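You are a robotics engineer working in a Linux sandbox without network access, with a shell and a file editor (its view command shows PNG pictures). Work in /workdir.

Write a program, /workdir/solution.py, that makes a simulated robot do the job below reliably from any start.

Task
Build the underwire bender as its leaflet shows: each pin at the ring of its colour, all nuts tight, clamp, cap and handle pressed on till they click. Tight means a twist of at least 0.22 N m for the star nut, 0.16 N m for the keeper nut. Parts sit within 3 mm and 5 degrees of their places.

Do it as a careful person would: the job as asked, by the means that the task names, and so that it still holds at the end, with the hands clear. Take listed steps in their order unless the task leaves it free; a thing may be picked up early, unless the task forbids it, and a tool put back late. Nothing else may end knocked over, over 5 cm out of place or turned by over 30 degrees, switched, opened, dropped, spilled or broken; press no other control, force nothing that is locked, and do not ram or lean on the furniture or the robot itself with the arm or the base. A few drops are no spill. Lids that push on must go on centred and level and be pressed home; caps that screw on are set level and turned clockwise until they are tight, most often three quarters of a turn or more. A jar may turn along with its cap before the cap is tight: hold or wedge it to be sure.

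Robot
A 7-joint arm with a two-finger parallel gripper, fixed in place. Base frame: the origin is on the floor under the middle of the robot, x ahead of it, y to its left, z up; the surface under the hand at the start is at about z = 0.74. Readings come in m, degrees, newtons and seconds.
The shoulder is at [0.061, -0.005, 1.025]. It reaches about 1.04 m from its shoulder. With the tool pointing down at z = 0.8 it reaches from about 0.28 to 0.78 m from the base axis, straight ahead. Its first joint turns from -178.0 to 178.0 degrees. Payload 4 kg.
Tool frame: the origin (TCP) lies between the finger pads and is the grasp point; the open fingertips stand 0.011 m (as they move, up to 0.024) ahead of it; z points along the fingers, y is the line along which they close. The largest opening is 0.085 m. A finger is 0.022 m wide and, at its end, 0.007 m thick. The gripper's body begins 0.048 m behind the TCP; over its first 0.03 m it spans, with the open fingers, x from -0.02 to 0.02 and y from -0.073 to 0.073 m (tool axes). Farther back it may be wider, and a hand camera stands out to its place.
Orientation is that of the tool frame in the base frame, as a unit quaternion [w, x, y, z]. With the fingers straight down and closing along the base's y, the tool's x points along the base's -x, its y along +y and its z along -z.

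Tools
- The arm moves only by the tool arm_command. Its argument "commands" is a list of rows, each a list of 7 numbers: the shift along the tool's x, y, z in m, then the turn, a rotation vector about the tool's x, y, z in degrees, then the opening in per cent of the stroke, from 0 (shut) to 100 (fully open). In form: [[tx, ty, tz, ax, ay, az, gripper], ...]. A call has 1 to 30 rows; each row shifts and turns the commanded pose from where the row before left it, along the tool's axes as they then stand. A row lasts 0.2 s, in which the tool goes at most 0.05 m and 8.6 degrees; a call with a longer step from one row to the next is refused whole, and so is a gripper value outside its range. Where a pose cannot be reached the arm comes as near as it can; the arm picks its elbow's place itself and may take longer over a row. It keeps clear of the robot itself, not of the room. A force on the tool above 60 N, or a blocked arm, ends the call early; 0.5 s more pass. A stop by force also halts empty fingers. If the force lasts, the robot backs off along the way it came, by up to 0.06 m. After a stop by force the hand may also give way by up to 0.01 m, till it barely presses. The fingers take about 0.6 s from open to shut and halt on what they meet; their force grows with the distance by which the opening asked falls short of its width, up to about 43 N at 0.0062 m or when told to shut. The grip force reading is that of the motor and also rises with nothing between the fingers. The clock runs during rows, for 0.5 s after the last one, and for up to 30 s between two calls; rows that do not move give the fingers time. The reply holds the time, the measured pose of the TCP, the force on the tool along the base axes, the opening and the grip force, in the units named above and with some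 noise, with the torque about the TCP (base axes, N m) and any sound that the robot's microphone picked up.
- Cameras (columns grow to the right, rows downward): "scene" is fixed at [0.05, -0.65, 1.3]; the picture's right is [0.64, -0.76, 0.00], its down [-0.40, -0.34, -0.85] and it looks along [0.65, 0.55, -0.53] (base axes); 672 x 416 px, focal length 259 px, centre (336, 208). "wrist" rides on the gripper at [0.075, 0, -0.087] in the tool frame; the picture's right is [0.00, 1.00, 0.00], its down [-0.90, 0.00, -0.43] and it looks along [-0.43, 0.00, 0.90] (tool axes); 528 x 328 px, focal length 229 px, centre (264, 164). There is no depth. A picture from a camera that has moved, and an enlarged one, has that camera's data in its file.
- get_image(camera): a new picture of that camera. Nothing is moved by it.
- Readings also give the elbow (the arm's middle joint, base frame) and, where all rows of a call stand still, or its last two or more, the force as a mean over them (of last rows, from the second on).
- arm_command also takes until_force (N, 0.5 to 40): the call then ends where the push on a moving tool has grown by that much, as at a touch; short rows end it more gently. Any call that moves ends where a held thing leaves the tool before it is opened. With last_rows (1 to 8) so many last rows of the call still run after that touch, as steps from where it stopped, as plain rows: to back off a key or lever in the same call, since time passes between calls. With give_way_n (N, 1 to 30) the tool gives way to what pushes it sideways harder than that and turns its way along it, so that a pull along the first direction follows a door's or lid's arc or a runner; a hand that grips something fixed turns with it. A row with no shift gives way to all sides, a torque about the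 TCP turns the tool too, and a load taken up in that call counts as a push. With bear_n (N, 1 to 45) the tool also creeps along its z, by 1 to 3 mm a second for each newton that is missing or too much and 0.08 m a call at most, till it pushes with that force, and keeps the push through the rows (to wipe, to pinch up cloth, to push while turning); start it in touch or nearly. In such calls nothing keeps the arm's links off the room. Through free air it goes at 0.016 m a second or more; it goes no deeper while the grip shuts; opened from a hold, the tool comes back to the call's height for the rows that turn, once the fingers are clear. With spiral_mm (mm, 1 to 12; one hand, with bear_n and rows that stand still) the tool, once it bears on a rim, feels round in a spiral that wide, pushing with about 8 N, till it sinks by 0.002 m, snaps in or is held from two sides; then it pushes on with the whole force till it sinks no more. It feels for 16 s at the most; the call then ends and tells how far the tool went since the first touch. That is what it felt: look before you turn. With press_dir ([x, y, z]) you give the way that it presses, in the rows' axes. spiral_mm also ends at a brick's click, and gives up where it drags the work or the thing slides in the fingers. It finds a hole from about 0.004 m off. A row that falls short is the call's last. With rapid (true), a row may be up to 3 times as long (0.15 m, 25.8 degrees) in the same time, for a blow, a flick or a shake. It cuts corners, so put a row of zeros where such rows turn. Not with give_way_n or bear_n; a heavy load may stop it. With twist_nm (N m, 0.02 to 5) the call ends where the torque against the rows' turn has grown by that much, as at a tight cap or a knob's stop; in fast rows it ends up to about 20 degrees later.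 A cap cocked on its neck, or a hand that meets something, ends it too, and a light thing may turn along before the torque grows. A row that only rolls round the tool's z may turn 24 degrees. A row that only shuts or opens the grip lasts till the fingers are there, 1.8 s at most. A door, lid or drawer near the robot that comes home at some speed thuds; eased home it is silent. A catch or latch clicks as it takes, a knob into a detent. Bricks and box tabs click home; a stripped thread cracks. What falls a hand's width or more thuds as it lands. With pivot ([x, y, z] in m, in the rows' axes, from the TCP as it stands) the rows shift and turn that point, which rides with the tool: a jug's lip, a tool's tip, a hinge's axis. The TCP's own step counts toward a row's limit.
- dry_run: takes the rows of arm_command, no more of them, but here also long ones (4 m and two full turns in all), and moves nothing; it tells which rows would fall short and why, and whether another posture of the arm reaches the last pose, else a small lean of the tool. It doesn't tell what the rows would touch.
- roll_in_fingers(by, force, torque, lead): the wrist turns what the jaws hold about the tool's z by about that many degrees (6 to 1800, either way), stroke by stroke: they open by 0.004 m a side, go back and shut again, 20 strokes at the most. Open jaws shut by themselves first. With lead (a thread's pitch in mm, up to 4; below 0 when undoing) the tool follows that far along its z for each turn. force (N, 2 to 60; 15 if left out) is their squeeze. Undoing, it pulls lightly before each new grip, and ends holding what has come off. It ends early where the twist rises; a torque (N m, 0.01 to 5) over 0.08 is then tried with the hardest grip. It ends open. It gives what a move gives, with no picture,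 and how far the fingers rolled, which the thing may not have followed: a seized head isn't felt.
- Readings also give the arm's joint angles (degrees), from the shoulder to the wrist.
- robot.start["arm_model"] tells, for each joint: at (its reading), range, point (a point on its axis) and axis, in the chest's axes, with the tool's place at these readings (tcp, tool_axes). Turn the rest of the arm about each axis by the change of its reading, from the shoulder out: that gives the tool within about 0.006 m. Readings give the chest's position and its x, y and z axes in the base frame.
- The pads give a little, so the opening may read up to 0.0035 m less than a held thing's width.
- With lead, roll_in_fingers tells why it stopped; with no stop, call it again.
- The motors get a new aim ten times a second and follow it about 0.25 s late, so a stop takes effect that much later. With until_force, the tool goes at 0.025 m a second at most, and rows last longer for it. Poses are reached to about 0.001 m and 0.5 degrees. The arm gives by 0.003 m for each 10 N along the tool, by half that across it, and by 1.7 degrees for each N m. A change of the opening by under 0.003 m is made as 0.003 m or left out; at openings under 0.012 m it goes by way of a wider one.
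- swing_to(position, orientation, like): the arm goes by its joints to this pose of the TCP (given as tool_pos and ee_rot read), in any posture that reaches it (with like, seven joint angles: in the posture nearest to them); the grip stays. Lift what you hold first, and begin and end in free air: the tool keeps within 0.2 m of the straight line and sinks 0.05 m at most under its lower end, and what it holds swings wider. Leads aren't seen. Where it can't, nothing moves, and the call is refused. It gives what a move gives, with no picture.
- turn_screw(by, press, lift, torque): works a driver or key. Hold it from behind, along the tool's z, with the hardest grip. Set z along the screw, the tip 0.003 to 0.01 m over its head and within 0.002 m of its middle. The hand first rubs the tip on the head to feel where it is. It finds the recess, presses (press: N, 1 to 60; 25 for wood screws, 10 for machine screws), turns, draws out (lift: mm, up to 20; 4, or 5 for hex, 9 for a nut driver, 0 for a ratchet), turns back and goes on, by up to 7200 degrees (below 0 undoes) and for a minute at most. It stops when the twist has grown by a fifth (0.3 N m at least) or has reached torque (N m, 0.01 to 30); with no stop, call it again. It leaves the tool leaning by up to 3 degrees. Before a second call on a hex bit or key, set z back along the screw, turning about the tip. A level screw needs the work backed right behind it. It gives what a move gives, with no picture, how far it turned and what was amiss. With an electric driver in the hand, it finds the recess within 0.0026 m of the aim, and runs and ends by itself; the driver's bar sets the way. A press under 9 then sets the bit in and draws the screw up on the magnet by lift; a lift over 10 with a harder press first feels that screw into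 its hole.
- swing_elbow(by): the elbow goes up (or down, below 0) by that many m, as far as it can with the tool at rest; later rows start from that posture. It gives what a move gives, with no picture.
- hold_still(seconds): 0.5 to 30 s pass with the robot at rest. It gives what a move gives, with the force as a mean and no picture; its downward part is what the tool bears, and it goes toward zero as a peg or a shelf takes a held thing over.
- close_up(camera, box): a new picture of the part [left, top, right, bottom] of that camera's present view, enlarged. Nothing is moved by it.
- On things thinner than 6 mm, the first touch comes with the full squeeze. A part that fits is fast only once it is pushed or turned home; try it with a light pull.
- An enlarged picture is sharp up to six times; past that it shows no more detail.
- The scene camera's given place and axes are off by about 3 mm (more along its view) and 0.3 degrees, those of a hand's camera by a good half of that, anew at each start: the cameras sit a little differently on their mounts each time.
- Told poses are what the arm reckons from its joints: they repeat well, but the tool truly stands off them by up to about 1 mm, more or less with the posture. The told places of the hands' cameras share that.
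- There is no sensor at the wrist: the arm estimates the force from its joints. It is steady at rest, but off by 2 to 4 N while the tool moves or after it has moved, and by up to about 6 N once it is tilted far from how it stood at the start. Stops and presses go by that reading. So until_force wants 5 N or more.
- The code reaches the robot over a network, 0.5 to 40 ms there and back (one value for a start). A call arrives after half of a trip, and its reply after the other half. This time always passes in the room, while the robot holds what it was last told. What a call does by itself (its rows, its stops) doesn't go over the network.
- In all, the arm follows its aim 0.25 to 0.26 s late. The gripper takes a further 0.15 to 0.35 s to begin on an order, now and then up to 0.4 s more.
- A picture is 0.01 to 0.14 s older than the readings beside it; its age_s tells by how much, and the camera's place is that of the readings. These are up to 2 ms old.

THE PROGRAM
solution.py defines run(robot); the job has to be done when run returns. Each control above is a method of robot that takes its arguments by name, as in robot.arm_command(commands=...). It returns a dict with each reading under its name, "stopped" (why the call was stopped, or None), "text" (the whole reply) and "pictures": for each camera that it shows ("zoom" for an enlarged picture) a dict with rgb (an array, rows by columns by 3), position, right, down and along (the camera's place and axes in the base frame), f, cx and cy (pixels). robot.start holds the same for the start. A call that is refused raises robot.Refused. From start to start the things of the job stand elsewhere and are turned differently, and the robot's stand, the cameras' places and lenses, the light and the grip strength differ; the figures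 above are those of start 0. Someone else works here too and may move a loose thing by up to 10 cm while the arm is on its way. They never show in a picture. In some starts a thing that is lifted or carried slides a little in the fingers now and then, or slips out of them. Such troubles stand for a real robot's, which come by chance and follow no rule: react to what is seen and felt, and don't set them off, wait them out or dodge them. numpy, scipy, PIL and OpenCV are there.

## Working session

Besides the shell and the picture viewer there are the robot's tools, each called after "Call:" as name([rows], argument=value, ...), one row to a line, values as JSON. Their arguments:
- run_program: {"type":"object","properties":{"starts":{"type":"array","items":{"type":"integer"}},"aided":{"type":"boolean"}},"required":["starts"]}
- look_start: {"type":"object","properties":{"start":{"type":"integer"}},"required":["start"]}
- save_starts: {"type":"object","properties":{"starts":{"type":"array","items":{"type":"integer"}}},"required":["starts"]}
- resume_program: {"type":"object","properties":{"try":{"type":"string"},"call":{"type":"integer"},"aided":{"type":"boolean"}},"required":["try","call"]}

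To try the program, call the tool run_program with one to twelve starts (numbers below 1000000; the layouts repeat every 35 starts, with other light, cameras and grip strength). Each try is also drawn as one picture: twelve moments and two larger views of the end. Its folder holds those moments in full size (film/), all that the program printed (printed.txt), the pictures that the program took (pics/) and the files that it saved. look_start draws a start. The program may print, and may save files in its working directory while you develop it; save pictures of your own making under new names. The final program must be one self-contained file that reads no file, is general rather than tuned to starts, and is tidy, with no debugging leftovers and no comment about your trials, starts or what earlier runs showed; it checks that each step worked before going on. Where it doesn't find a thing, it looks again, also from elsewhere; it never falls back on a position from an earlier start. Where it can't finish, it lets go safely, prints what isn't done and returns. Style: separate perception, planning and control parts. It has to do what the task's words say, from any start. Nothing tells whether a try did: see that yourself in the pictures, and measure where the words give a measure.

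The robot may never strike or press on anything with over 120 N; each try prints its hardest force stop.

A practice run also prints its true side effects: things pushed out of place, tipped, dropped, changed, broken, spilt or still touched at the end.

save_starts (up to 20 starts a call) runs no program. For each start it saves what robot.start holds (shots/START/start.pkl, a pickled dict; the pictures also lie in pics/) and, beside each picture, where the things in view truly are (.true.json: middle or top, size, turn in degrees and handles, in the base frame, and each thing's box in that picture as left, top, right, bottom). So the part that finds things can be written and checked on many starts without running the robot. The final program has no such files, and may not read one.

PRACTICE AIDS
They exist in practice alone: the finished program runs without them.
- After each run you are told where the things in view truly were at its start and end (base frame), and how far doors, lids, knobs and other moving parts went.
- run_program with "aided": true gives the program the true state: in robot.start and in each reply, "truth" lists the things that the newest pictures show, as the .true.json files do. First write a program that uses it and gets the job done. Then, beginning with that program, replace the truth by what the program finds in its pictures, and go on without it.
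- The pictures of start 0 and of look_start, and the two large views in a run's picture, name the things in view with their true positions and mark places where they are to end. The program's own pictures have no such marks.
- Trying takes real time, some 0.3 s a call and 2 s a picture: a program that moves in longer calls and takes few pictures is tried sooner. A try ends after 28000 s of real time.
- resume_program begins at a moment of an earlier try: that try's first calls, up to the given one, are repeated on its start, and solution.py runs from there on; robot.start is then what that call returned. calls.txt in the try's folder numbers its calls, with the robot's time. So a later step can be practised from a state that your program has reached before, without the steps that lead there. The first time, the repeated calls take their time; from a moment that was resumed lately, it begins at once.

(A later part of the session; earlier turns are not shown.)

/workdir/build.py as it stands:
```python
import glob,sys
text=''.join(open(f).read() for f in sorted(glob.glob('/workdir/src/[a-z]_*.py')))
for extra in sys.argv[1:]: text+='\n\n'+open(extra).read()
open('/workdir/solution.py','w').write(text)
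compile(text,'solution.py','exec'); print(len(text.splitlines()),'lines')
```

```bash
cd /workdir && wc -l src/*.py && python3 build.py exp/log.py && wc solution.py && ls runs | tail -8 && free -m
```

```text
   247 src/a_head.py
   196 src/b_kit.py
   296 src/c_vision.py
   365 src/d_scene.py
    67 src/e_plan.py
   300 src/f_grasp.py
   182 src/g_control.py
   410 src/h_job.py
  2063 total
2145 lines
  2145  12682 109655 solution.py
020_start0
020_start19
020_start25
020_start7
021_start0
022_start0
023_start0
024_start0
               total        used        free      shared  buff/cache   available
Mem:            3984         364        3552          13         294        3620
Swap:              0           0           0
```

```bash
cd /workdir && cat src/h_job.py
```

```text
# ======================================================================== the job

class Scout:
    """Takes the hand's camera round the bench to find the plate and the parts."""
    SURVEY = ((0.0, -0.02), (0.12, -0.15), (0.36, -0.15), (0.24, -0.02), (0.36, 0.11), (0.12, 0.11),
              (-0.12, 0.11), (-0.36, 0.11), (-0.24, -0.02), (-0.36, -0.15), (-0.12, -0.15))
    AROUND = ((0.0, 0.0), (0.09, -0.06), (0.09, 0.08), (-0.09, 0.08), (-0.09, -0.06))
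    WHOLE = np.array([(-0.54, -0.27), (0.52, 0.32)])
    CLOSE_SCORE = 0.42

    def __init__(self, arm):
        self.arm = arm
        self.bench = Bench(self._find_plate())
        self.planner = Planner(arm.reach, self.bench)

    def _find_plate(self):
        bearing = self.arm.reach.bearing(self.arm.pose[:3, 3])
        for swerve in (0.0, -30.0, 30.0, -60.0, 60.0):
            self.arm.stand_by(bearing + swerve, BENCH_HEIGHT)
            support, plate = find_plate(self.arm.look(), BENCH_HEIGHT)
            if support > 0.62:
                return plate
        raise Trouble("the base plate is not in sight")

    def _look_from(self, tools):
        views, self.arm.opening = [], STROKE
        for tool in tools:
            try:
                self.arm.glide(self.planner.route(self.arm.aim, tool, hand_boxes(STROKE)))
                views.append(self.arm.look())
                self.arm.ease_posture(self.bench.origin)
            except Trouble:
                self.arm.stand_by(self.arm.reach.bearing(self.bench.plate[:3, 3]), self.bench.z)
        if not views:
            raise Trouble("the camera cannot be brought there")
        return views

    def _look_at(self, spots, height):
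        tools = [self.planner.viewpoint(carry(self.bench.origin, (x, y, 0.0)), height) for x, y in spots]
        return self._look_from([tool for tool in tools if tool is not None])

    def survey(self):
        """Maps the bench, and learns from the plate how the camera sits on the hand."""
        arm, bench = self.arm, self.bench
        views = self._look_at(self.SURVEY, 0.30)
        bench.base.pose = align(views, PLATE, bench.plate, on_bench(3.0 * MM, 1.0, 3.0 * MM))
        above = carry(bench.plate, (-0.02, -0.03, 0.12))
        tools = [frame(above, tool_rotation(arm.reach.bearing(above) + swerve)) for swerve in (-120, -40, 40, 120)]
        close = self._look_from([tool for tool in tools if arm.reach.slack([tool])[0] > 0.0])
        bench.base.pose, arm.mount = calibrate(views + close, bench.plate)
        bench.white = bench_colour(views, bench.plate)
        bench.find_rings(views + close)
        finder = Finder(views, bench, *self.WHOLE)
        bench.top = finder.bench_top()
        bench.find_missing(finder, tumbled=False)
        bench.clutter = finder.clutter()

    def search(self, part):
        """Looks for a lost part round the place where it was last seen, then all over the bench."""
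        bench = self.bench
        if part.last_seen is not None:
            centre = carry(inverse(bench.origin), part.last_seen)[:2]
            views = self._look_at(np.clip(centre + self.AROUND, (-0.42, -0.2), (0.4, 0.16)), 0.24)
            bench.recheck(views)
            bench.find_missing(Finder(views, bench, centre - 0.17, centre + 0.17), tumbled=True, least=0.4)
        if part.pose is None:
            views = self._look_at(self.SURVEY, 0.27)
            bench.recheck(views)
            bench.find_missing(Finder(views, bench, *self.WHOLE), tumbled=True)
        if part.pose is None:
            raise Trouble("it is nowhere in sight")

    def _close_look(self, part, pose, margin):
        view = self.arm.look(carry(pose, part.shape.middle), 1.15 * part.shape.size.max() + margin)
        return self.bench.screen(view, part)

    def inspect(self, part):
        """Makes sure from close by that a loose part is where it is thought to be, and refines its pose."""
        seen = refine(self._close_look(part, part.pose, 0.03), self.bench.white, part.name, part.pose)
        if seen.score < self.CLOSE_SCORE:
            self.bench.disown(part)
            raise Trouble("it is not where it was seen")
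        part.pose = seen.pose
        part.last_seen = part.middle

    def sight_hold(self, part, hold):
        """How a part sits in the fingers."""
        view = self.arm.look(carry(self.arm.pose @ hold, part.shape.middle), 1.1 * part.shape.size.max() + 0.02)
        hold, support = fit_hold(view, part.shape, hold)
        if support < 0.42:
            raise Trouble("it has shifted in the fingers")
        return hold

    def sight_seat(self, step, part, hold):
        """Where a step's part has to enter and where it has to end, as the camera sees it from this posture."""
        bench, view = self.bench, self.arm.look()

        def refit(thing, guess, freedom, pivot):
            bench.screen(view, thing).screens.append((part.shape, view.tool @ hold))
            pose = align([view], thing.shape, guess, freedom, 4.0, pivot)
            if edge_support([view], thing.shape, pose) < 0.45:
                raise Trouble(f"the {thing.name} is not where it should be")
            return pose

        offset = refit(bench.base, bench.plate, on_bench(MM, 0.2, 0.5 * MM), bench.seat(step)[:3, 3]) @ inverse(bench.plate)
        if step.carrier or step.through:
            other = bench.seated(step.carrier or step.through)
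            guess = offset @ other.pose
            other.pose = inverse(offset) @ refit(other, guess, on_bench(0.5 * MM, 1.5, 0.3 * MM), guess[:3, 3])
        seat = offset @ bench.seat(step)
        if not step.through:
            return seat[:3, 3], seat
        return np.append(carry(offset @ other.pose, np.array(step.seat) * MM)[:2], seat[2, 3]), seat

    def find_on_peg(self, part, step):
        """Looks for a part on the line of its seat, and tells whether it is there."""
        seat = self.bench.seat(step)
        view = self._close_look(part, seat, 0.05)
        freedom = on_bench(0.5 * MM, float(not part.is_round), MM)
        found = [rate([view], self.bench.white, part.name, shifted(seat, height * MM * UP), freedom, 4.0, CLOSE_SLACK)
                 for height in np.arange(0.0, step.entry + 2.0, 3.0)]
        least = max(self.CLOSE_SCORE, 0.9 * max(seen.score for seen in found))
        part.pose = next((seen.pose for seen in found if seen.score >= least), None)
        part.last_seen = seat[:3, 3]
        return part.pose is not None


class Builder:
    """Carries out the leaflet's steps, checking each and trying again after a mishap."""
    ATTEMPTS = 12
    MOST_LEAN = {"loose": 45.0, "press": 10.0, "screw": 0.0}
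    LOOK_GAP = 22.0 * MM
    TOUCH, MOST_PUSH = 8.0, 51.0

    def __init__(self, arm, scout):
        self.arm, self.scout, self.bench, self.planner = arm, scout, scout.bench, scout.planner
        self.part = self.move = None
        self.stagings = self.clicks = 0

    def carry_out(self, step):
        self.stagings, self.clicks = 0, self.arm.clicks
        for _ in range(self.ATTEMPTS):
            try:
                self.free_hand(step)
                if self._attempt(step):
                    return
            except Trouble as trouble:
                print(f"{step.name}: {trouble}; trying again")
        raise Trouble(f"the {step.name} could not be fitted")

    def _attempt(self, step):
        """One go at a step; False where it only got the part into a better position."""
        part = next((part for part in self.bench.loose(step.name) if self._is_started(part, step)), None)
        tight = False
        if part is None:
            part, move, direct = self._choose(step)
            self._take(part, move)
            if not direct:
                self._set_down([(0.0, move.place @ move.hold)])
                return False
            self._insert(step)
            tight = step.fit == "screw" and self._tighten(step)
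            self._let_go(step)
        elif step.fit == "screw":
            self._grasp(part, self._move_to_seat(part, step))
            tight = self._tighten(step)
            self._let_go(step)
        if step.fit == "press" and self.arm.clicks == self.clicks:
            self._press(part, step)
        if self._height(part, step) > 2.5 * MM or (step.fit == "screw" and not tight):
            raise Trouble("it is not home yet")
        part.seated = True
        if part.is_round:
            part.pose = self.bench.seat(step)
        return True

    def _height(self, part, step):
        """How far a part stands over its seat; infinite unless it is on the seat's line."""
        if part.pose is None:
            return np.inf
        offset = inverse(self.bench.seat(step)) @ part.pose
        askew = lean_of(offset) > 5.0 or (not part.is_round and abs(yaw_of(offset)) > 4.0)
        return np.inf if askew or np.linalg.norm(offset[:2, 3]) > 2.5 * MM else offset[2, 3]

    def _is_started(self, part, step):
        """Whether a part is already so far on its peg that it need not be taken off again."""
        return self._height(part, step) < (2.5 if step.fit == "loose" else step.entry / 2.0) * MM

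    def _move_to_seat(self, part, step):
        return self.planner.move(part, [(0.0, self.bench.seat(step))], step.entry * MM + self.LOOK_GAP, self.MOST_LEAN[step.fit])

    def _choose(self, step):
        """The part to take next and a move for it, and whether that move ends on the step's seat."""
        bench, planner = self.bench, self.planner
        if all(part.pose is None for part in bench.loose(step.name)):
            self.scout.search(bench.loose(step.name)[0])
        parts = [part for part in bench.loose(step.name) if part.pose is not None]

        def hindering(points, within):
            return [part for _, part in planner.neighbours(points, within) if part not in parts][:2]

        options = [(planner.shut_in(step), False), (parts, True)]
        if self.stagings >= 3:
            options.append((hindering(bench.seat(step)[None, :3, 3], 0.09), False))
        for candidates, direct in options + [(parts, False), (hindering(parts[0].points, 0.035), False)]:
            moves = [(part, self._move_to_seat(part, step) if direct else planner.staging(part)) for part in candidates]
            moves = [(part, move, direct) for part, move in moves if move is not None]
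            if moves:
                self.stagings += not direct
                return min(moves, key=lambda choice: choice[1].cost)
        bench.disown(parts[0])
        raise Trouble("the fingers cannot get at it")

    def _travel(self, goal):
        arm = self.arm
        boxes = hand_boxes(arm.width, arm.opening)
        if self.part is not None:
            boxes = np.vstack([hand_boxes(arm.width), load_box(self.part.shape, self.move.hold)])
        arm.glide(self.planner.route(arm.aim, goal, boxes))

    @property
    def _holding(self):
        return self.arm.opening == 0.0 and self.arm.width > 2.0 * MM

    def _grasp(self, part, move):
        arm, before = self.arm, part.pose
        if move is None:
            raise Trouble("the fingers cannot get at it")
        arm.opening = move.opening
        self._travel(shifted(move.pick, HOVER * UP))
        self.scout.inspect(part)
        if np.any(np.greater(gap_between(before, part.pose), (6.0 * MM, 6.0))):
            raise Trouble("it has shifted")
        pick = part.pose @ inverse(before) @ move.pick
        arm.glide([shifted(pick, (HOVER - 5.0 * MM) * UP)], rest=0)
        if all(arm.feel_down(pick[2, 3], self.TOUCH) > 2.0 * MM for _ in range(2)):
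            part.pose = None
            arm.glide([shifted(pick, HOVER * UP)], rest=0)
            raise Trouble("the fingers met something on the way down")
        arm.grip(0.0)
        if not -4.5 * MM < arm.width - move.pinch.width * MM < 2.5 * MM:
            part.pose = None
            arm.grip(move.opening)
            arm.rise(HOVER)
            raise Trouble("the fingers did not close on it")
        goal = move.place @ move.hold
        move.hold = squared_up(inverse(arm.pose) @ part.pose, move.pinch)
        move.place = goal @ inverse(move.hold)
        self.part, self.move, part.pose = part, move, None

    def _take(self, part, move):
        self._grasp(part, move)
        self.arm.rise(HOVER)

    def _carry(self, goals, rise, most_lean):
        """Brings the held part over a goal, and plans anew if it has slid in the fingers."""
        part, move = self.part, self.move
        for _ in range(3):
            if move.place is None:
                move.place = self.planner.placing(part, move.pinch, move.hold, goals, rise, most_lean, self.bench.obstacles())[1]
            if move.place is None:
                raise Trouble("it cannot be set down as it is held")
            self._travel(shifted(move.place, rise * UP))
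            if not self._holding:
                raise Trouble("it has slipped out")
            goal, before = move.place @ move.hold, move.hold
            move.hold = self.scout.sight_hold(part, before)
            slide = np.linalg.norm(carry(move.hold, part.shape.middle) - carry(before, part.shape.middle))
            move.place = goal @ inverse(move.hold) if slide < 2.5 * MM and gap_between(before, move.hold)[1] < 4.0 else None
            if move.place is not None:
                return
        raise Trouble("it keeps sliding in the fingers")

    def _set_down(self, goals):
        arm, part, move = self.arm, self.part, self.move
        self._carry(goals, 0.03, max(TILTS))
        arm.glide([shifted(move.place, 8.0 * MM * UP)], rest=0)
        arm.feel_down(move.place[2, 3] - 1.5 * MM, 6.0)
        self._open()
        part.pose = move.place @ move.hold
        arm.rise(HOVER)

    def _open(self):
        self.arm.grip(max(self.move.opening, self.arm.width + 2.0 * MM))
        self.part.last_seen = carry(self.arm.pose @ self.move.hold, self.part.shape.middle)
        self.part = self.move = None

    def _insert(self, step):
        """Lowers the held part on to its peg or into its hole."""
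        arm, part, move = self.arm, self.part, self.move
        rise = step.entry * MM + self.LOOK_GAP
        for _ in range(3):
            self._carry([(0.0, self.bench.seat(step))], rise, self.MOST_LEAN[step.fit])
            entry, seat = self.scout.sight_seat(step, part, move.hold)
            if part.is_round:
                seat = seat @ flat(0.0, 0.0, 0.0, yaw_of(inverse(seat) @ move.place @ move.hold))
            move.place = seat @ inverse(move.hold)
            if step.fit == "screw":
                if np.linalg.norm(move.hold[:2, 3]) > 1.8 * MM or lean_of(move.hold) < 176.5:
                    raise Trouble("it is not in line with the hand")
                rotation = tool_rotation(tool_angles(move.place)[0])
                move.place = frame(seat[:3, 3] - rotation @ move.hold[:3, 3], rotation)
            if self._lower(step, seat[:3, 3] - entry):
                return
            arm.glide([shifted(arm.aim, (move.place[2, 3] + rise - arm.aim[2, 3]) * UP)], rest=0)
        raise Trouble("it does not go on")

    def _lower(self, step, sidestep):
        """Goes down by feel, with a sidestep once the tip is through a hole; tells whether the part got far enough."""
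        arm, home = self.arm, self.move.place[2, 3]
        ready = shifted(self.move.place, (step.entry + 3.0) * MM * UP - sidestep)
        arm.glide([ready])
        arm.trim(ready)

        def sink(height, leeway):
            if arm.feel_down(home + height, self.TOUCH) > leeway and self._holding:
                arm.spiral(3.0 * MM)
                arm.feel_down(home + height, self.TOUCH)
            if not self._holding:
                raise Trouble("it has slipped out")
            return arm.pose[2, 3] - home - height < leeway

        if step.through:
            if not sink((step.entry - 12.0) * MM, 3.0 * MM):
                return False
            arm.trim(self.move.place)
        return sink(-MM, {"loose": 3.0, "press": step.entry / 2.0, "screw": step.entry + 3.0}[step.fit] * MM)

    def _tighten(self, step):
        """Screws the nut between the fingers down; tells whether the twist has risen well over the least asked for."""
        arm, lowest = self.arm, self.move.place[2, 3] - 5.0 * MM
        for _ in range(8):
            turns = (arm.pose[2, 3] - lowest) / (step.lead * MM)
            stiff = arm.roll(np.clip(360.0 * turns, 90.0, 1800.0), step.lead, 1.5 * step.twist)
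            if (stiff or turns < 0.5) and arm.wring(1.15 * step.twist, 2.3 * step.twist):
                return True
            if turns < 0.5:
                break
        return False

    def _let_go(self, step):
        """Opens the fingers, draws back and looks whether the part has stayed on."""
        arm, part = self.arm, self.part
        self._open()
        arm.rise(step.entry * MM + 0.035)
        if step.fit == "screw":
            arm.unwind()
        if not self.scout.find_on_peg(part, step):
            raise Trouble("it has not stayed on")

    def _press(self, part, step):
        """Pushes a part home with the shut fingertips."""
        arm, tool = self.arm, self.planner.pressing(part)
        if tool is None or not self._is_started(part, step):
            raise Trouble("it cannot be pressed as it stands")
        arm.grip(0.0)
        self._travel(shifted(tool, 12.0 * MM * UP))
        arm.feel_down(tool[2, 3] - 4.0 * MM, 6.0)
        arm.push_till_click(self.MOST_PUSH)
        arm.rise(0.04)
        arm.grip(0.05)
        if not self.scout.find_on_peg(part, step) or arm.clicks == self.clicks:
            raise Trouble("it has not clicked")

    def free_hand(self, step):
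        """Sets down or looks after whatever a mishap has left in the fingers, and eases the arm's posture."""
        arm, part, move = self.arm, self.part, self.move
        if part is not None and self._holding:
            try:
                move.place = None
                self._set_down(self.planner.standing(part, arm.pose[:3, 3]))
            except Trouble:
                if self.part is not None and self._holding:
                    self._lay_aside()
        if self.part is not None:
            self._open()
            arm.rise(HOVER)
            if np.linalg.norm((part.last_seen - self.bench.seat(step)[:3, 3])[:2]) < 0.02:
                self.scout.find_on_peg(part, step)
        arm.ease_posture(self.bench.origin)

    def _lay_aside(self):
        """Lowers the hand over a free place till whatever it holds touches the bench."""
        arm = self.arm
        for _, spot in self.planner.spots(self.part, arm.pose[:3, 3])[:1]:
            self._travel(frame(spot + 0.09 * UP, tool_rotation(arm.reach.bearing(spot))))
        arm.feel_down(self.bench.z, 6.0)


def run(robot):
    arm, builder, done = Arm(robot), None, 0
    try:
        scout = Scout(arm)
        scout.survey()
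        builder = Builder(arm, scout)
        for step in STEPS:
            builder.carry_out(step)
            done += 1
        print("The bender is built.")
    except Trouble as trouble:
        print(f"Giving up: {trouble}. Not done: {', '.join(step.name for step in STEPS[done:])}.")
    try:
        if builder is not None:
            builder.free_hand(STEPS[min(done, len(STEPS) - 1)])
        arm.opening = STROKE
        arm.rise(0.08)
    except Trouble as trouble:
        print(f"The hand could not be drawn back further: {trouble}.")
```

```bash
cd /workdir && cat src/g_control.py && cat exp/log.py && cat lg
```

```text
# ======================================================================== control

class Arm:
    """The robot's controls, in terms of tool poses in the base frame."""
    ROW_SHIFT, ROW_TURN, ROWS = 0.045, 8.2, 30

    def __init__(self, robot):
        self.robot, self.reach = robot, Reach(robot.start)
        self.mount, self.opening, self.clicks = MOUNT, STROKE, 0
        self._read(robot.start)
        self.aim = self.pose
        picture = robot.start["pictures"]["wrist"]
        self.focal, self.frame_size = picture["f"], np.array(picture["rgb"].shape[1::-1], float)

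    def _read(self, reply):
        w, x, y, z = reply["ee_rot"]
        self.pose = frame(reply["tool_pos"], Rotation.from_quat([x, y, z, w]).as_matrix())
        self.width, self.force, self.twist = reply["grip_width"], np.array(reply["force"]), reply["moment"][2]
        self.joints, self.stopped = reply["joint angles"], reply["stopped"]
        self.clicks += any(word in str(reply.get("heard")) for word in ("snap", "click"))

    def call(self, control, **arguments):
        try:
            reply = getattr(self.robot, control)(**arguments)
        except self.robot.Refused as refusal:
            raise Trouble(f"{control} was refused: {refusal}") from refusal
        if "tool_pos" in reply:
            self._read(reply)
        return reply

    def _row(self, shift=(0.0, 0.0, 0.0), rotation=(0.0, 0.0, 0.0)):
        return [float(value) for value in (*shift, *rotation, 100.0 * self.opening / STROKE)]

    def _rows(self, waypoints):
        """Rows through the waypoints, with the pose that each leads to; short hops are joined."""
        rows, at = [], self.aim
        for index, goal in enumerate(waypoints):
            if len(waypoints) > index + 1 and self._on_the_way(at, goal, waypoints[index + 1]):
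                continue
            distance, angle = gap_between(at, goal)
            count = max(int(np.ceil(max(distance / self.ROW_SHIFT, angle / self.ROW_TURN))), 1)
            shift = (goal[:3, 3] - at[:3, 3]) / count
            rotation = Rotation.from_matrix(at[:3, :3].T @ goal[:3, :3]).as_rotvec() / count
            for _ in range(count):
                row = self._row(at[:3, :3].T @ shift, np.degrees(rotation))
                at = frame(at[:3, 3] + shift, at[:3, :3] @ cv2.Rodrigues(rotation)[0])
                rows.append((row, at))
        return rows

    def _on_the_way(self, at, via, goal):
        distance, angle = gap_between(at, goal)
        detour = gap_between(at, via)[0] + gap_between(via, goal)[0] - distance
        return distance < self.ROW_SHIFT and angle < self.ROW_TURN and detour < 0.1 * MM

    def _off_aim(self, distance, angle):
        return np.any(np.greater(gap_between(self.aim, self.pose), (distance, angle)))

    def follow(self, waypoints, rest=0, **options):
        """Moves through the waypoints and rests for so many rows; tells whether it came to the end of them."""
        rows = self._rows(waypoints)
        rows += [(self._row(), rows[-1][1])] * rest
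        for first in range(0, len(rows), self.ROWS):
            batch = rows[first:first + self.ROWS]
            reply = self.call("arm_command", commands=[row for row, _ in batch], **options)
            self.aim = batch[-1][1]
            if not self.stopped and any(key.startswith("out of reach") for key in reply) and self._off_aim(3.0 * MM, 2.0):
                self.stopped = "out of reach"
            if self.stopped:
                self.aim = self.pose
                return False
        return True

    def glide(self, waypoints, rest=3):
        """A move through free air, after which the reckoned aim is trimmed to the readings."""
        went = self.follow(waypoints, rest)
        if went and self._off_aim(8.0 * MM, 5.0):
            self.call("hold_still", seconds=1.0)
        arrived = went and not self._off_aim(8.0 * MM, 5.0)
        if not arrived or (rest and self._off_aim(1.2 * MM, 0.8)):
            self.aim = self.pose
        if not arrived:
            raise Trouble(f"a free move fell short ({self.stopped or 'it lags'})")

    def rise(self, height):
        self.glide([shifted(self.aim, height * UP)], rest=0)

    def trim(self, goal):
        """Takes out the small level offset that a move leaves."""
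        for _ in range(3):
            offset = (goal[:3, 3] - self.pose[:3, 3]) * (1.0, 1.0, 0.0)
            if np.linalg.norm(offset) < 0.35 * MM:
                return
            self.glide([shifted(self.aim, offset)], rest=2)

    def feel_down(self, z, force):
        """Goes straight down to a height or till it touches; gives how far above that height it ends."""
        self.follow([shifted(self.aim, (z - self.pose[2, 3]) * UP)], until_force=force)
        return self.pose[2, 3] - z

    def spiral(self, width):
        """Feels round for a hole, bearing straight down."""
        down = [float(value) for value in -self.pose[2, :3]]
        self.call("arm_command", commands=[self._row()] * 5, bear_n=10.0, spiral_mm=width / MM, press_dir=down)
        self.aim = self.pose

    def push_till_click(self, most):
        """Bears down harder and harder, till something clicks or up to that force, and eases off."""
        before, idle = self.clicks, self.force[2]
        for _ in range(20):
            went = self.follow([shifted(self.aim, -2.2 * MM * UP)], rest=2)
            if not went or self.clicks > before or self.force[2] - min(idle, 3.0) > most:
                break
        self.follow([shifted(self.aim, (self.pose[2, 3] + 2.0 * MM - self.aim[2, 3]) * UP)], rest=1)

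    def roll(self, degrees, lead, torque):
        """Turns a nut stroke by stroke and ends open; tells whether the torque was reached."""
        self.call("roll_in_fingers", by=float(degrees), lead=lead, torque=torque)
        self.aim, self.opening = self.pose, self.width
        return "rose to the torque" in str(self.stopped)

    def _twist_after(self, degrees):
        """Turns about the tool's axis and gives the mean of a few readings of the torque about the vertical."""
        self.follow([self.aim @ flat(0.0, 0.0, 0.0, degrees)], rest=2)
        return np.mean([self.twist] + [self.call("hold_still", seconds=0.5)["moment"][2] for _ in range(2)])

    def wring(self, least, most):
        """A last, slow stroke on a nut with the hardest grip, till the fingers slip or the torque is the most allowed.

        Tells whether the torque rose over the least; it is measured against a stroke with open fingers.
        """
        opening, peak = self.opening, 0.0
        self.glide([self.aim @ flat(0.0, 0.0, 0.0, -60.0)], rest=0)
        idle = np.mean([self._twist_after(5.0) for _ in range(3)])
        self.grip(0.0)
        for _ in range(10):
            twist = self._twist_after(5.0) - idle
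            peak = max(peak, twist)
            if peak > most or (peak > 1.4 * least and twist < peak - least):
                break
        self.grip(opening)
        return peak > least

    def grip(self, opening):
        self.opening = float(np.clip(opening, 0.0, STROKE))
        self.call("arm_command", commands=[self._row()])

    def unwind(self):
        """Turns the last joint back to the middle of its range."""
        self.glide([self.aim @ flat(0.0, 0.0, 0.0, share * self.joints[6]) for share in (0.25, 0.5, 0.75, 1.0)], rest=0)

    def ease_posture(self, bench_origin):
        """Brings the elbow up and the wrist back to where the planner takes them to be."""
        _, shoulder, swivel, _, forearm, wrist, hand = self.joints
        if shoulder < -10.0 or abs(swivel) > 60.0 or abs(forearm) > 140.0 or wrist < 0.0 or abs(hand) > 168.0:
            self.stand_by(self.reach.bearing(bench_origin[:3, 3]), bench_origin[2, 3])
        elif abs(swivel) > 20.0:
            self.call("swing_elbow", by=0.3)

    def stand_by(self, bearing, floor):
        """Goes up and takes an easy posture, looking down from high over the bench."""
        place = self.reach.shoulder + turn("z", bearing) @ (0.42, 0.0, 0.0)
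        pose = frame((*place[:2], floor + 0.36), tool_rotation(bearing, CAMERA_TILT))
        self.follow([shifted(self.aim, max(pose[2, 3] - self.aim[2, 3], 0.0) * UP)])
        x, y, z, w = Rotation.from_matrix(pose[:3, :3]).as_quat().tolist()
        self.call("swing_to", position=pose[:3, 3].tolist(), orientation=[w, x, y, z],
                  like=self.reach.joints([pose])[0].tolist())
        self.aim = self.pose

    def look(self, point=None, span=None):
        """A wrist picture; with a point and a span (m), enlarged to show that much around it."""
        zoom, size = 1.0, self.frame_size
        if span is not None:
            local = carry(inverse(self.pose @ self.mount), point)
            zoom = float(np.clip(size[1] * local[2] / (self.focal * span), 1.0, 6.0))
        if zoom > 1.1:
            half = size / zoom / 2.0
            middle = np.clip(size / 2.0 + self.focal * local[:2] / local[2], half, size - half)
            picture = self.call("close_up", camera="wrist", box=[*(middle - half).tolist(), *(middle + half).tolist()])
            return View(picture["pictures"]["zoom"], self.pose, self.mount, self.width)
        return View(self.call("get_image", camera="wrist")["pictures"]["wrist"], self.pose, self.mount, self.width)
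import pickle as _pickle, time as _time, functools as _ft, traceback as _tb, resource as _res
np.set_printoptions(precision=2, suppress=True, linewidth=200)
_S=dict(count=0,tag='',time=0,truth=None,bench=None,calls=0)
_f=open('log.txt','a')
def L(*a): print('%6.1f c%d'%(_S['time'],_S['calls']),*a,file=_f,flush=True)
_print=print
def print(*a,**k):
    _print(*a,**k)
    if not k: L('>>>',*a)
def _pf(p):
    b=_S['bench']; return np.round(carry(inverse(b.plate),p)*1e3,1) if b else p
def _tr(name,near=None):
    t=_S['truth'] or []; t=t['things'] if isinstance(t,dict) else t
    t=[x for x in t if x['name']==name]
    if near is not None: t=sorted(t,key=lambda x:np.linalg.norm(x['centre']-near))[:1]
    return [(_pf(np.array(x['centre'])).tolist(),x['tilt'],x['yaw']) for x in t]
def wrap(cls,name,after=None,before=None):
    get=(lambda: globals()[name]) if cls is None else (lambda: getattr(cls,name)); old=get()
    def new(*a,**k):
        if before: before(*a,**k)
        r=old(*a,**k)
        if after: after(r,*a,**k)
        return r
    globals().__setitem__(name,new) if cls is None else setattr(cls,name,new)
def _called(r,arm,control,**k):
    _S['calls']+=1; _S['time']=r.get('time',_S['time']); arm.reply=r
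    if r.get('pictures'): arm._picture=list(r['pictures'].values())[0]; _S['truth']=r.get('truth')
    odd={x:r[x] for x in r if x not in ('mean force','stopped','text','time','tool_pos','ee_rot','force','moment','grip_width','grasp_force','joint angles','elbow','truth','pictures','chest position','chest axes',"joints allow a turn about the tool's z of")}
    st=r.get('stopped')
    if st and 'changed by as much' in st: st=None
    odd={x:v for x,v in odd.items() if v!='' and not x.startswith('stopped in') and control!='swing_elbow'}
    if odd or st or control in('swing_to',) or 'spiral_mm' in k: L('    !',control,'spiral'*('spiral_mm' in k),st or '',odd or '','j',np.round(arm.joints),'w %.1f'%(arm.width*1e3),'z %.1f'%(arm.pose[2,3]*1e3),'F',arm.force)
wrap(Arm,'call',_called)
def _looked(view,self,*a,**k):
    _S['count']+=1
    pic=dict(self._picture); pic['rgb']=cv2.imencode('.png',np.asarray(pic['rgb'])[...,::-1])[1].tobytes()
    b=_S['bench']
    _pickle.dump(dict(picture=pic,tool=self.pose,opening=self.width,mount=self.mount,truth=_S['truth'],time=_S['time'],extra=_S.get('extra'),parts=b and [(p.name,p.pose,p.seated) for p in b.parts]),open('v%03d_%s.pkl'%(_S['count'],_S['tag'].replace(' ','_')),'wb'))
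    if _S['tag'] in('survey','search'): L('   view',_S['count'],np.round(self.joints))
wrap(Arm,'look',_looked)
def tag(t,extra=None): _S['tag']=t; _S['extra']=extra
def _state(name,b=None):
    B=_S['bench']; _pickle.dump(dict(parts=[(p.name,p.pose,p.seated,p.last_seen) for p in B.parts],white=B.white,top=B.top,rings=B.rings,clutter=B.clutter,mistakes=B.mistakes,mount=_S['arm'].mount,aim=_S['arm'].aim,opening=_S['arm'].opening,calls=_S['calls'],count=_S['count']),open(f'state_{name}.pkl','wb'))
def _inv(self):
    out=[p.name+(' MISSING' if p.pose is None else ' %s lean %.0f'%(_pf(p.middle),lean_of(p.pose))) for p in self.bench.parts[1:] if not p.seated]
    L('  inventory','; '.join(out),'clutter',len(self.bench.clutter),'cpu %.0f'%_time.process_time(),'MB',_res.getrusage(0).ru_maxrss//1000)
wrap(Scout,'_find_plate',lambda r,s:L('plate',r[:3,3],round(yaw_of(r))),lambda s:tag('plate'))
def _sv(s): _S['bench']=s.bench; _S['arm']=s.arm; tag('survey')
wrap(Scout,'survey',lambda r,s:(_inv(s),L('  mount',(s.arm.mount-MOUNT)[:3,3]*1e3,'rings',[STOP_HOLES.index(h) for h in s.bench.rings.values()])),_sv)
wrap(Scout,'search',lambda r,s,p:_inv(s),lambda s,p:(tag('search'),L('  search',p.name,p.last_seen is not None and _pf(p.last_seen)),_state('search%03d'%_S['count'])))
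_R=[]
wrap(None,'rate',lambda r,views,white,name,*a,**k:_R.append(r) if len(views)==1 and _S['tag'][:3] in('pre','pos') else None)
_ins=Scout.inspect
def _inspect(s,part):
    tag('pre '+part.name,part.pose); _R.clear(); old=part.pose
    try: _ins(s,part)
    finally: L('  inspect',_S['count'],'%.2f/%d'%(max(r.score for r in _R),len(_R)),(max(_R,key=lambda r:r.score).pose-old)[:3,3]*1e3,'%.1f deg'%gap_between(max(_R,key=lambda r:r.score).pose,old)[1],'at',_pf(carry(old,part.shape.middle)),'true',_tr(part.name,carry(old,part.shape.middle)))
Scout.inspect=_inspect
wrap(Scout,'sight_hold',None,lambda s,p,h:tag('hand '+p.name,h))
wrap(None,'fit_hold',lambda r,v,sh,h:L('  hold',_S['count'],'%.2f'%r[1],(carry(r[0],sh.middle)-carry(h,sh.middle))*1e3,np.degrees(Rotation.from_matrix(r[0][:3,:3]@h[:3,:3].T).as_rotvec()),'w %.1f'%(v.opening*1e3)))
wrap(Scout,'sight_seat',lambda r,s,step,p,h:L('  seat',_S['count'],(r[1]-s.bench.seat(step))[:3,3]*1e3,'entry',(r[0]-r[1][:3,3])*1e3),lambda s,step,p,h:tag('wide '+p.name,h))
wrap(Scout,'find_on_peg',lambda r,s,p,step:L('  on peg',_S['count'],r,' '.join('%.2f'%x.score for x in _R),r and (inverse(s.bench.seat(step))@p.pose)[:3,3]*1e3,r and 'yaw %.1f'%yaw_of(inverse(s.bench.seat(step))@p.pose),'true',_tr(p.name,s.bench.seat(step)[:3,3])),lambda s,p,step:(tag('post '+p.name),_R.clear()))
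wrap(Builder,'carry_out',None,lambda s,step:(L('STEP',STEPS.index(step),step.name),_state('step%02d'%STEPS.index(step))))
wrap(Builder,'_choose',lambda r,s,step:L(' choose',r[0].name,_pf(r[0].middle),'direct' if r[2] else 'stage to %s lean %.0f'%(_pf(r[1].place[:3,3]),lean_of(r[1].place@r[1].hold)),'cost %.1f'%r[1].cost,np.round(tool_angles(r[1].pick)),np.round(tool_angles(r[1].place)),'pinch',r[1].pinch.width))
wrap(Builder,'_grasp',lambda r,s,p,m:L('  grasped w %.1f'%(s.arm.width*1e3),'j',np.round(s.arm.joints)))
wrap(Arm,'feel_down',lambda r,s,z,f:L('   down left %.1f'%(r*1e3),'touch' if s.stopped else '','F',s.force))
wrap(Builder,'_lower',lambda r,s,step,side:L('  lowered',r,(s.arm.pose-s.move.place)[:3,3]*1e3,'j',np.round(s.arm.joints)))
_pk=[0]
def _follow(r,s,*a,**k): _pk[0]=max(_pk[0],s.force[2])
wrap(Arm,'follow',_follow)
wrap(Arm,'push_till_click',lambda r,s,m:L('  pushed',r,'%.0f N'%_pk[0]),lambda s,m:_pk.__setitem__(0,0))
_tw=[]
wrap(Arm,'_twist_after',lambda r,s,d:_tw.append(r))
wrap(Arm,'wring',lambda r,s,a,b:L('  wring',r,'idle',np.array(_tw[:3]),np.array(_tw[3:])-np.mean(_tw[:3])),lambda s,a,b:_tw.clear())
wrap(Builder,'_tighten',lambda r,s,step:L('  tighten',r,(s.arm.pose-s.move.place)[:3,3]*1e3))
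_run=run
def run(robot):
    try: _run(robot)
    except Exception: L(_tb.format_exc()); raise
    finally: L('END cpu %.0f'%_time.process_time(),'MB',_res.getrusage(0).ru_maxrss//1000)
#!/bin/bash
grep -v "   view\|! get_image\|! close_up\|! swing_elbow" runs/$1/log.txt | cut -c1-${2:-230}
```

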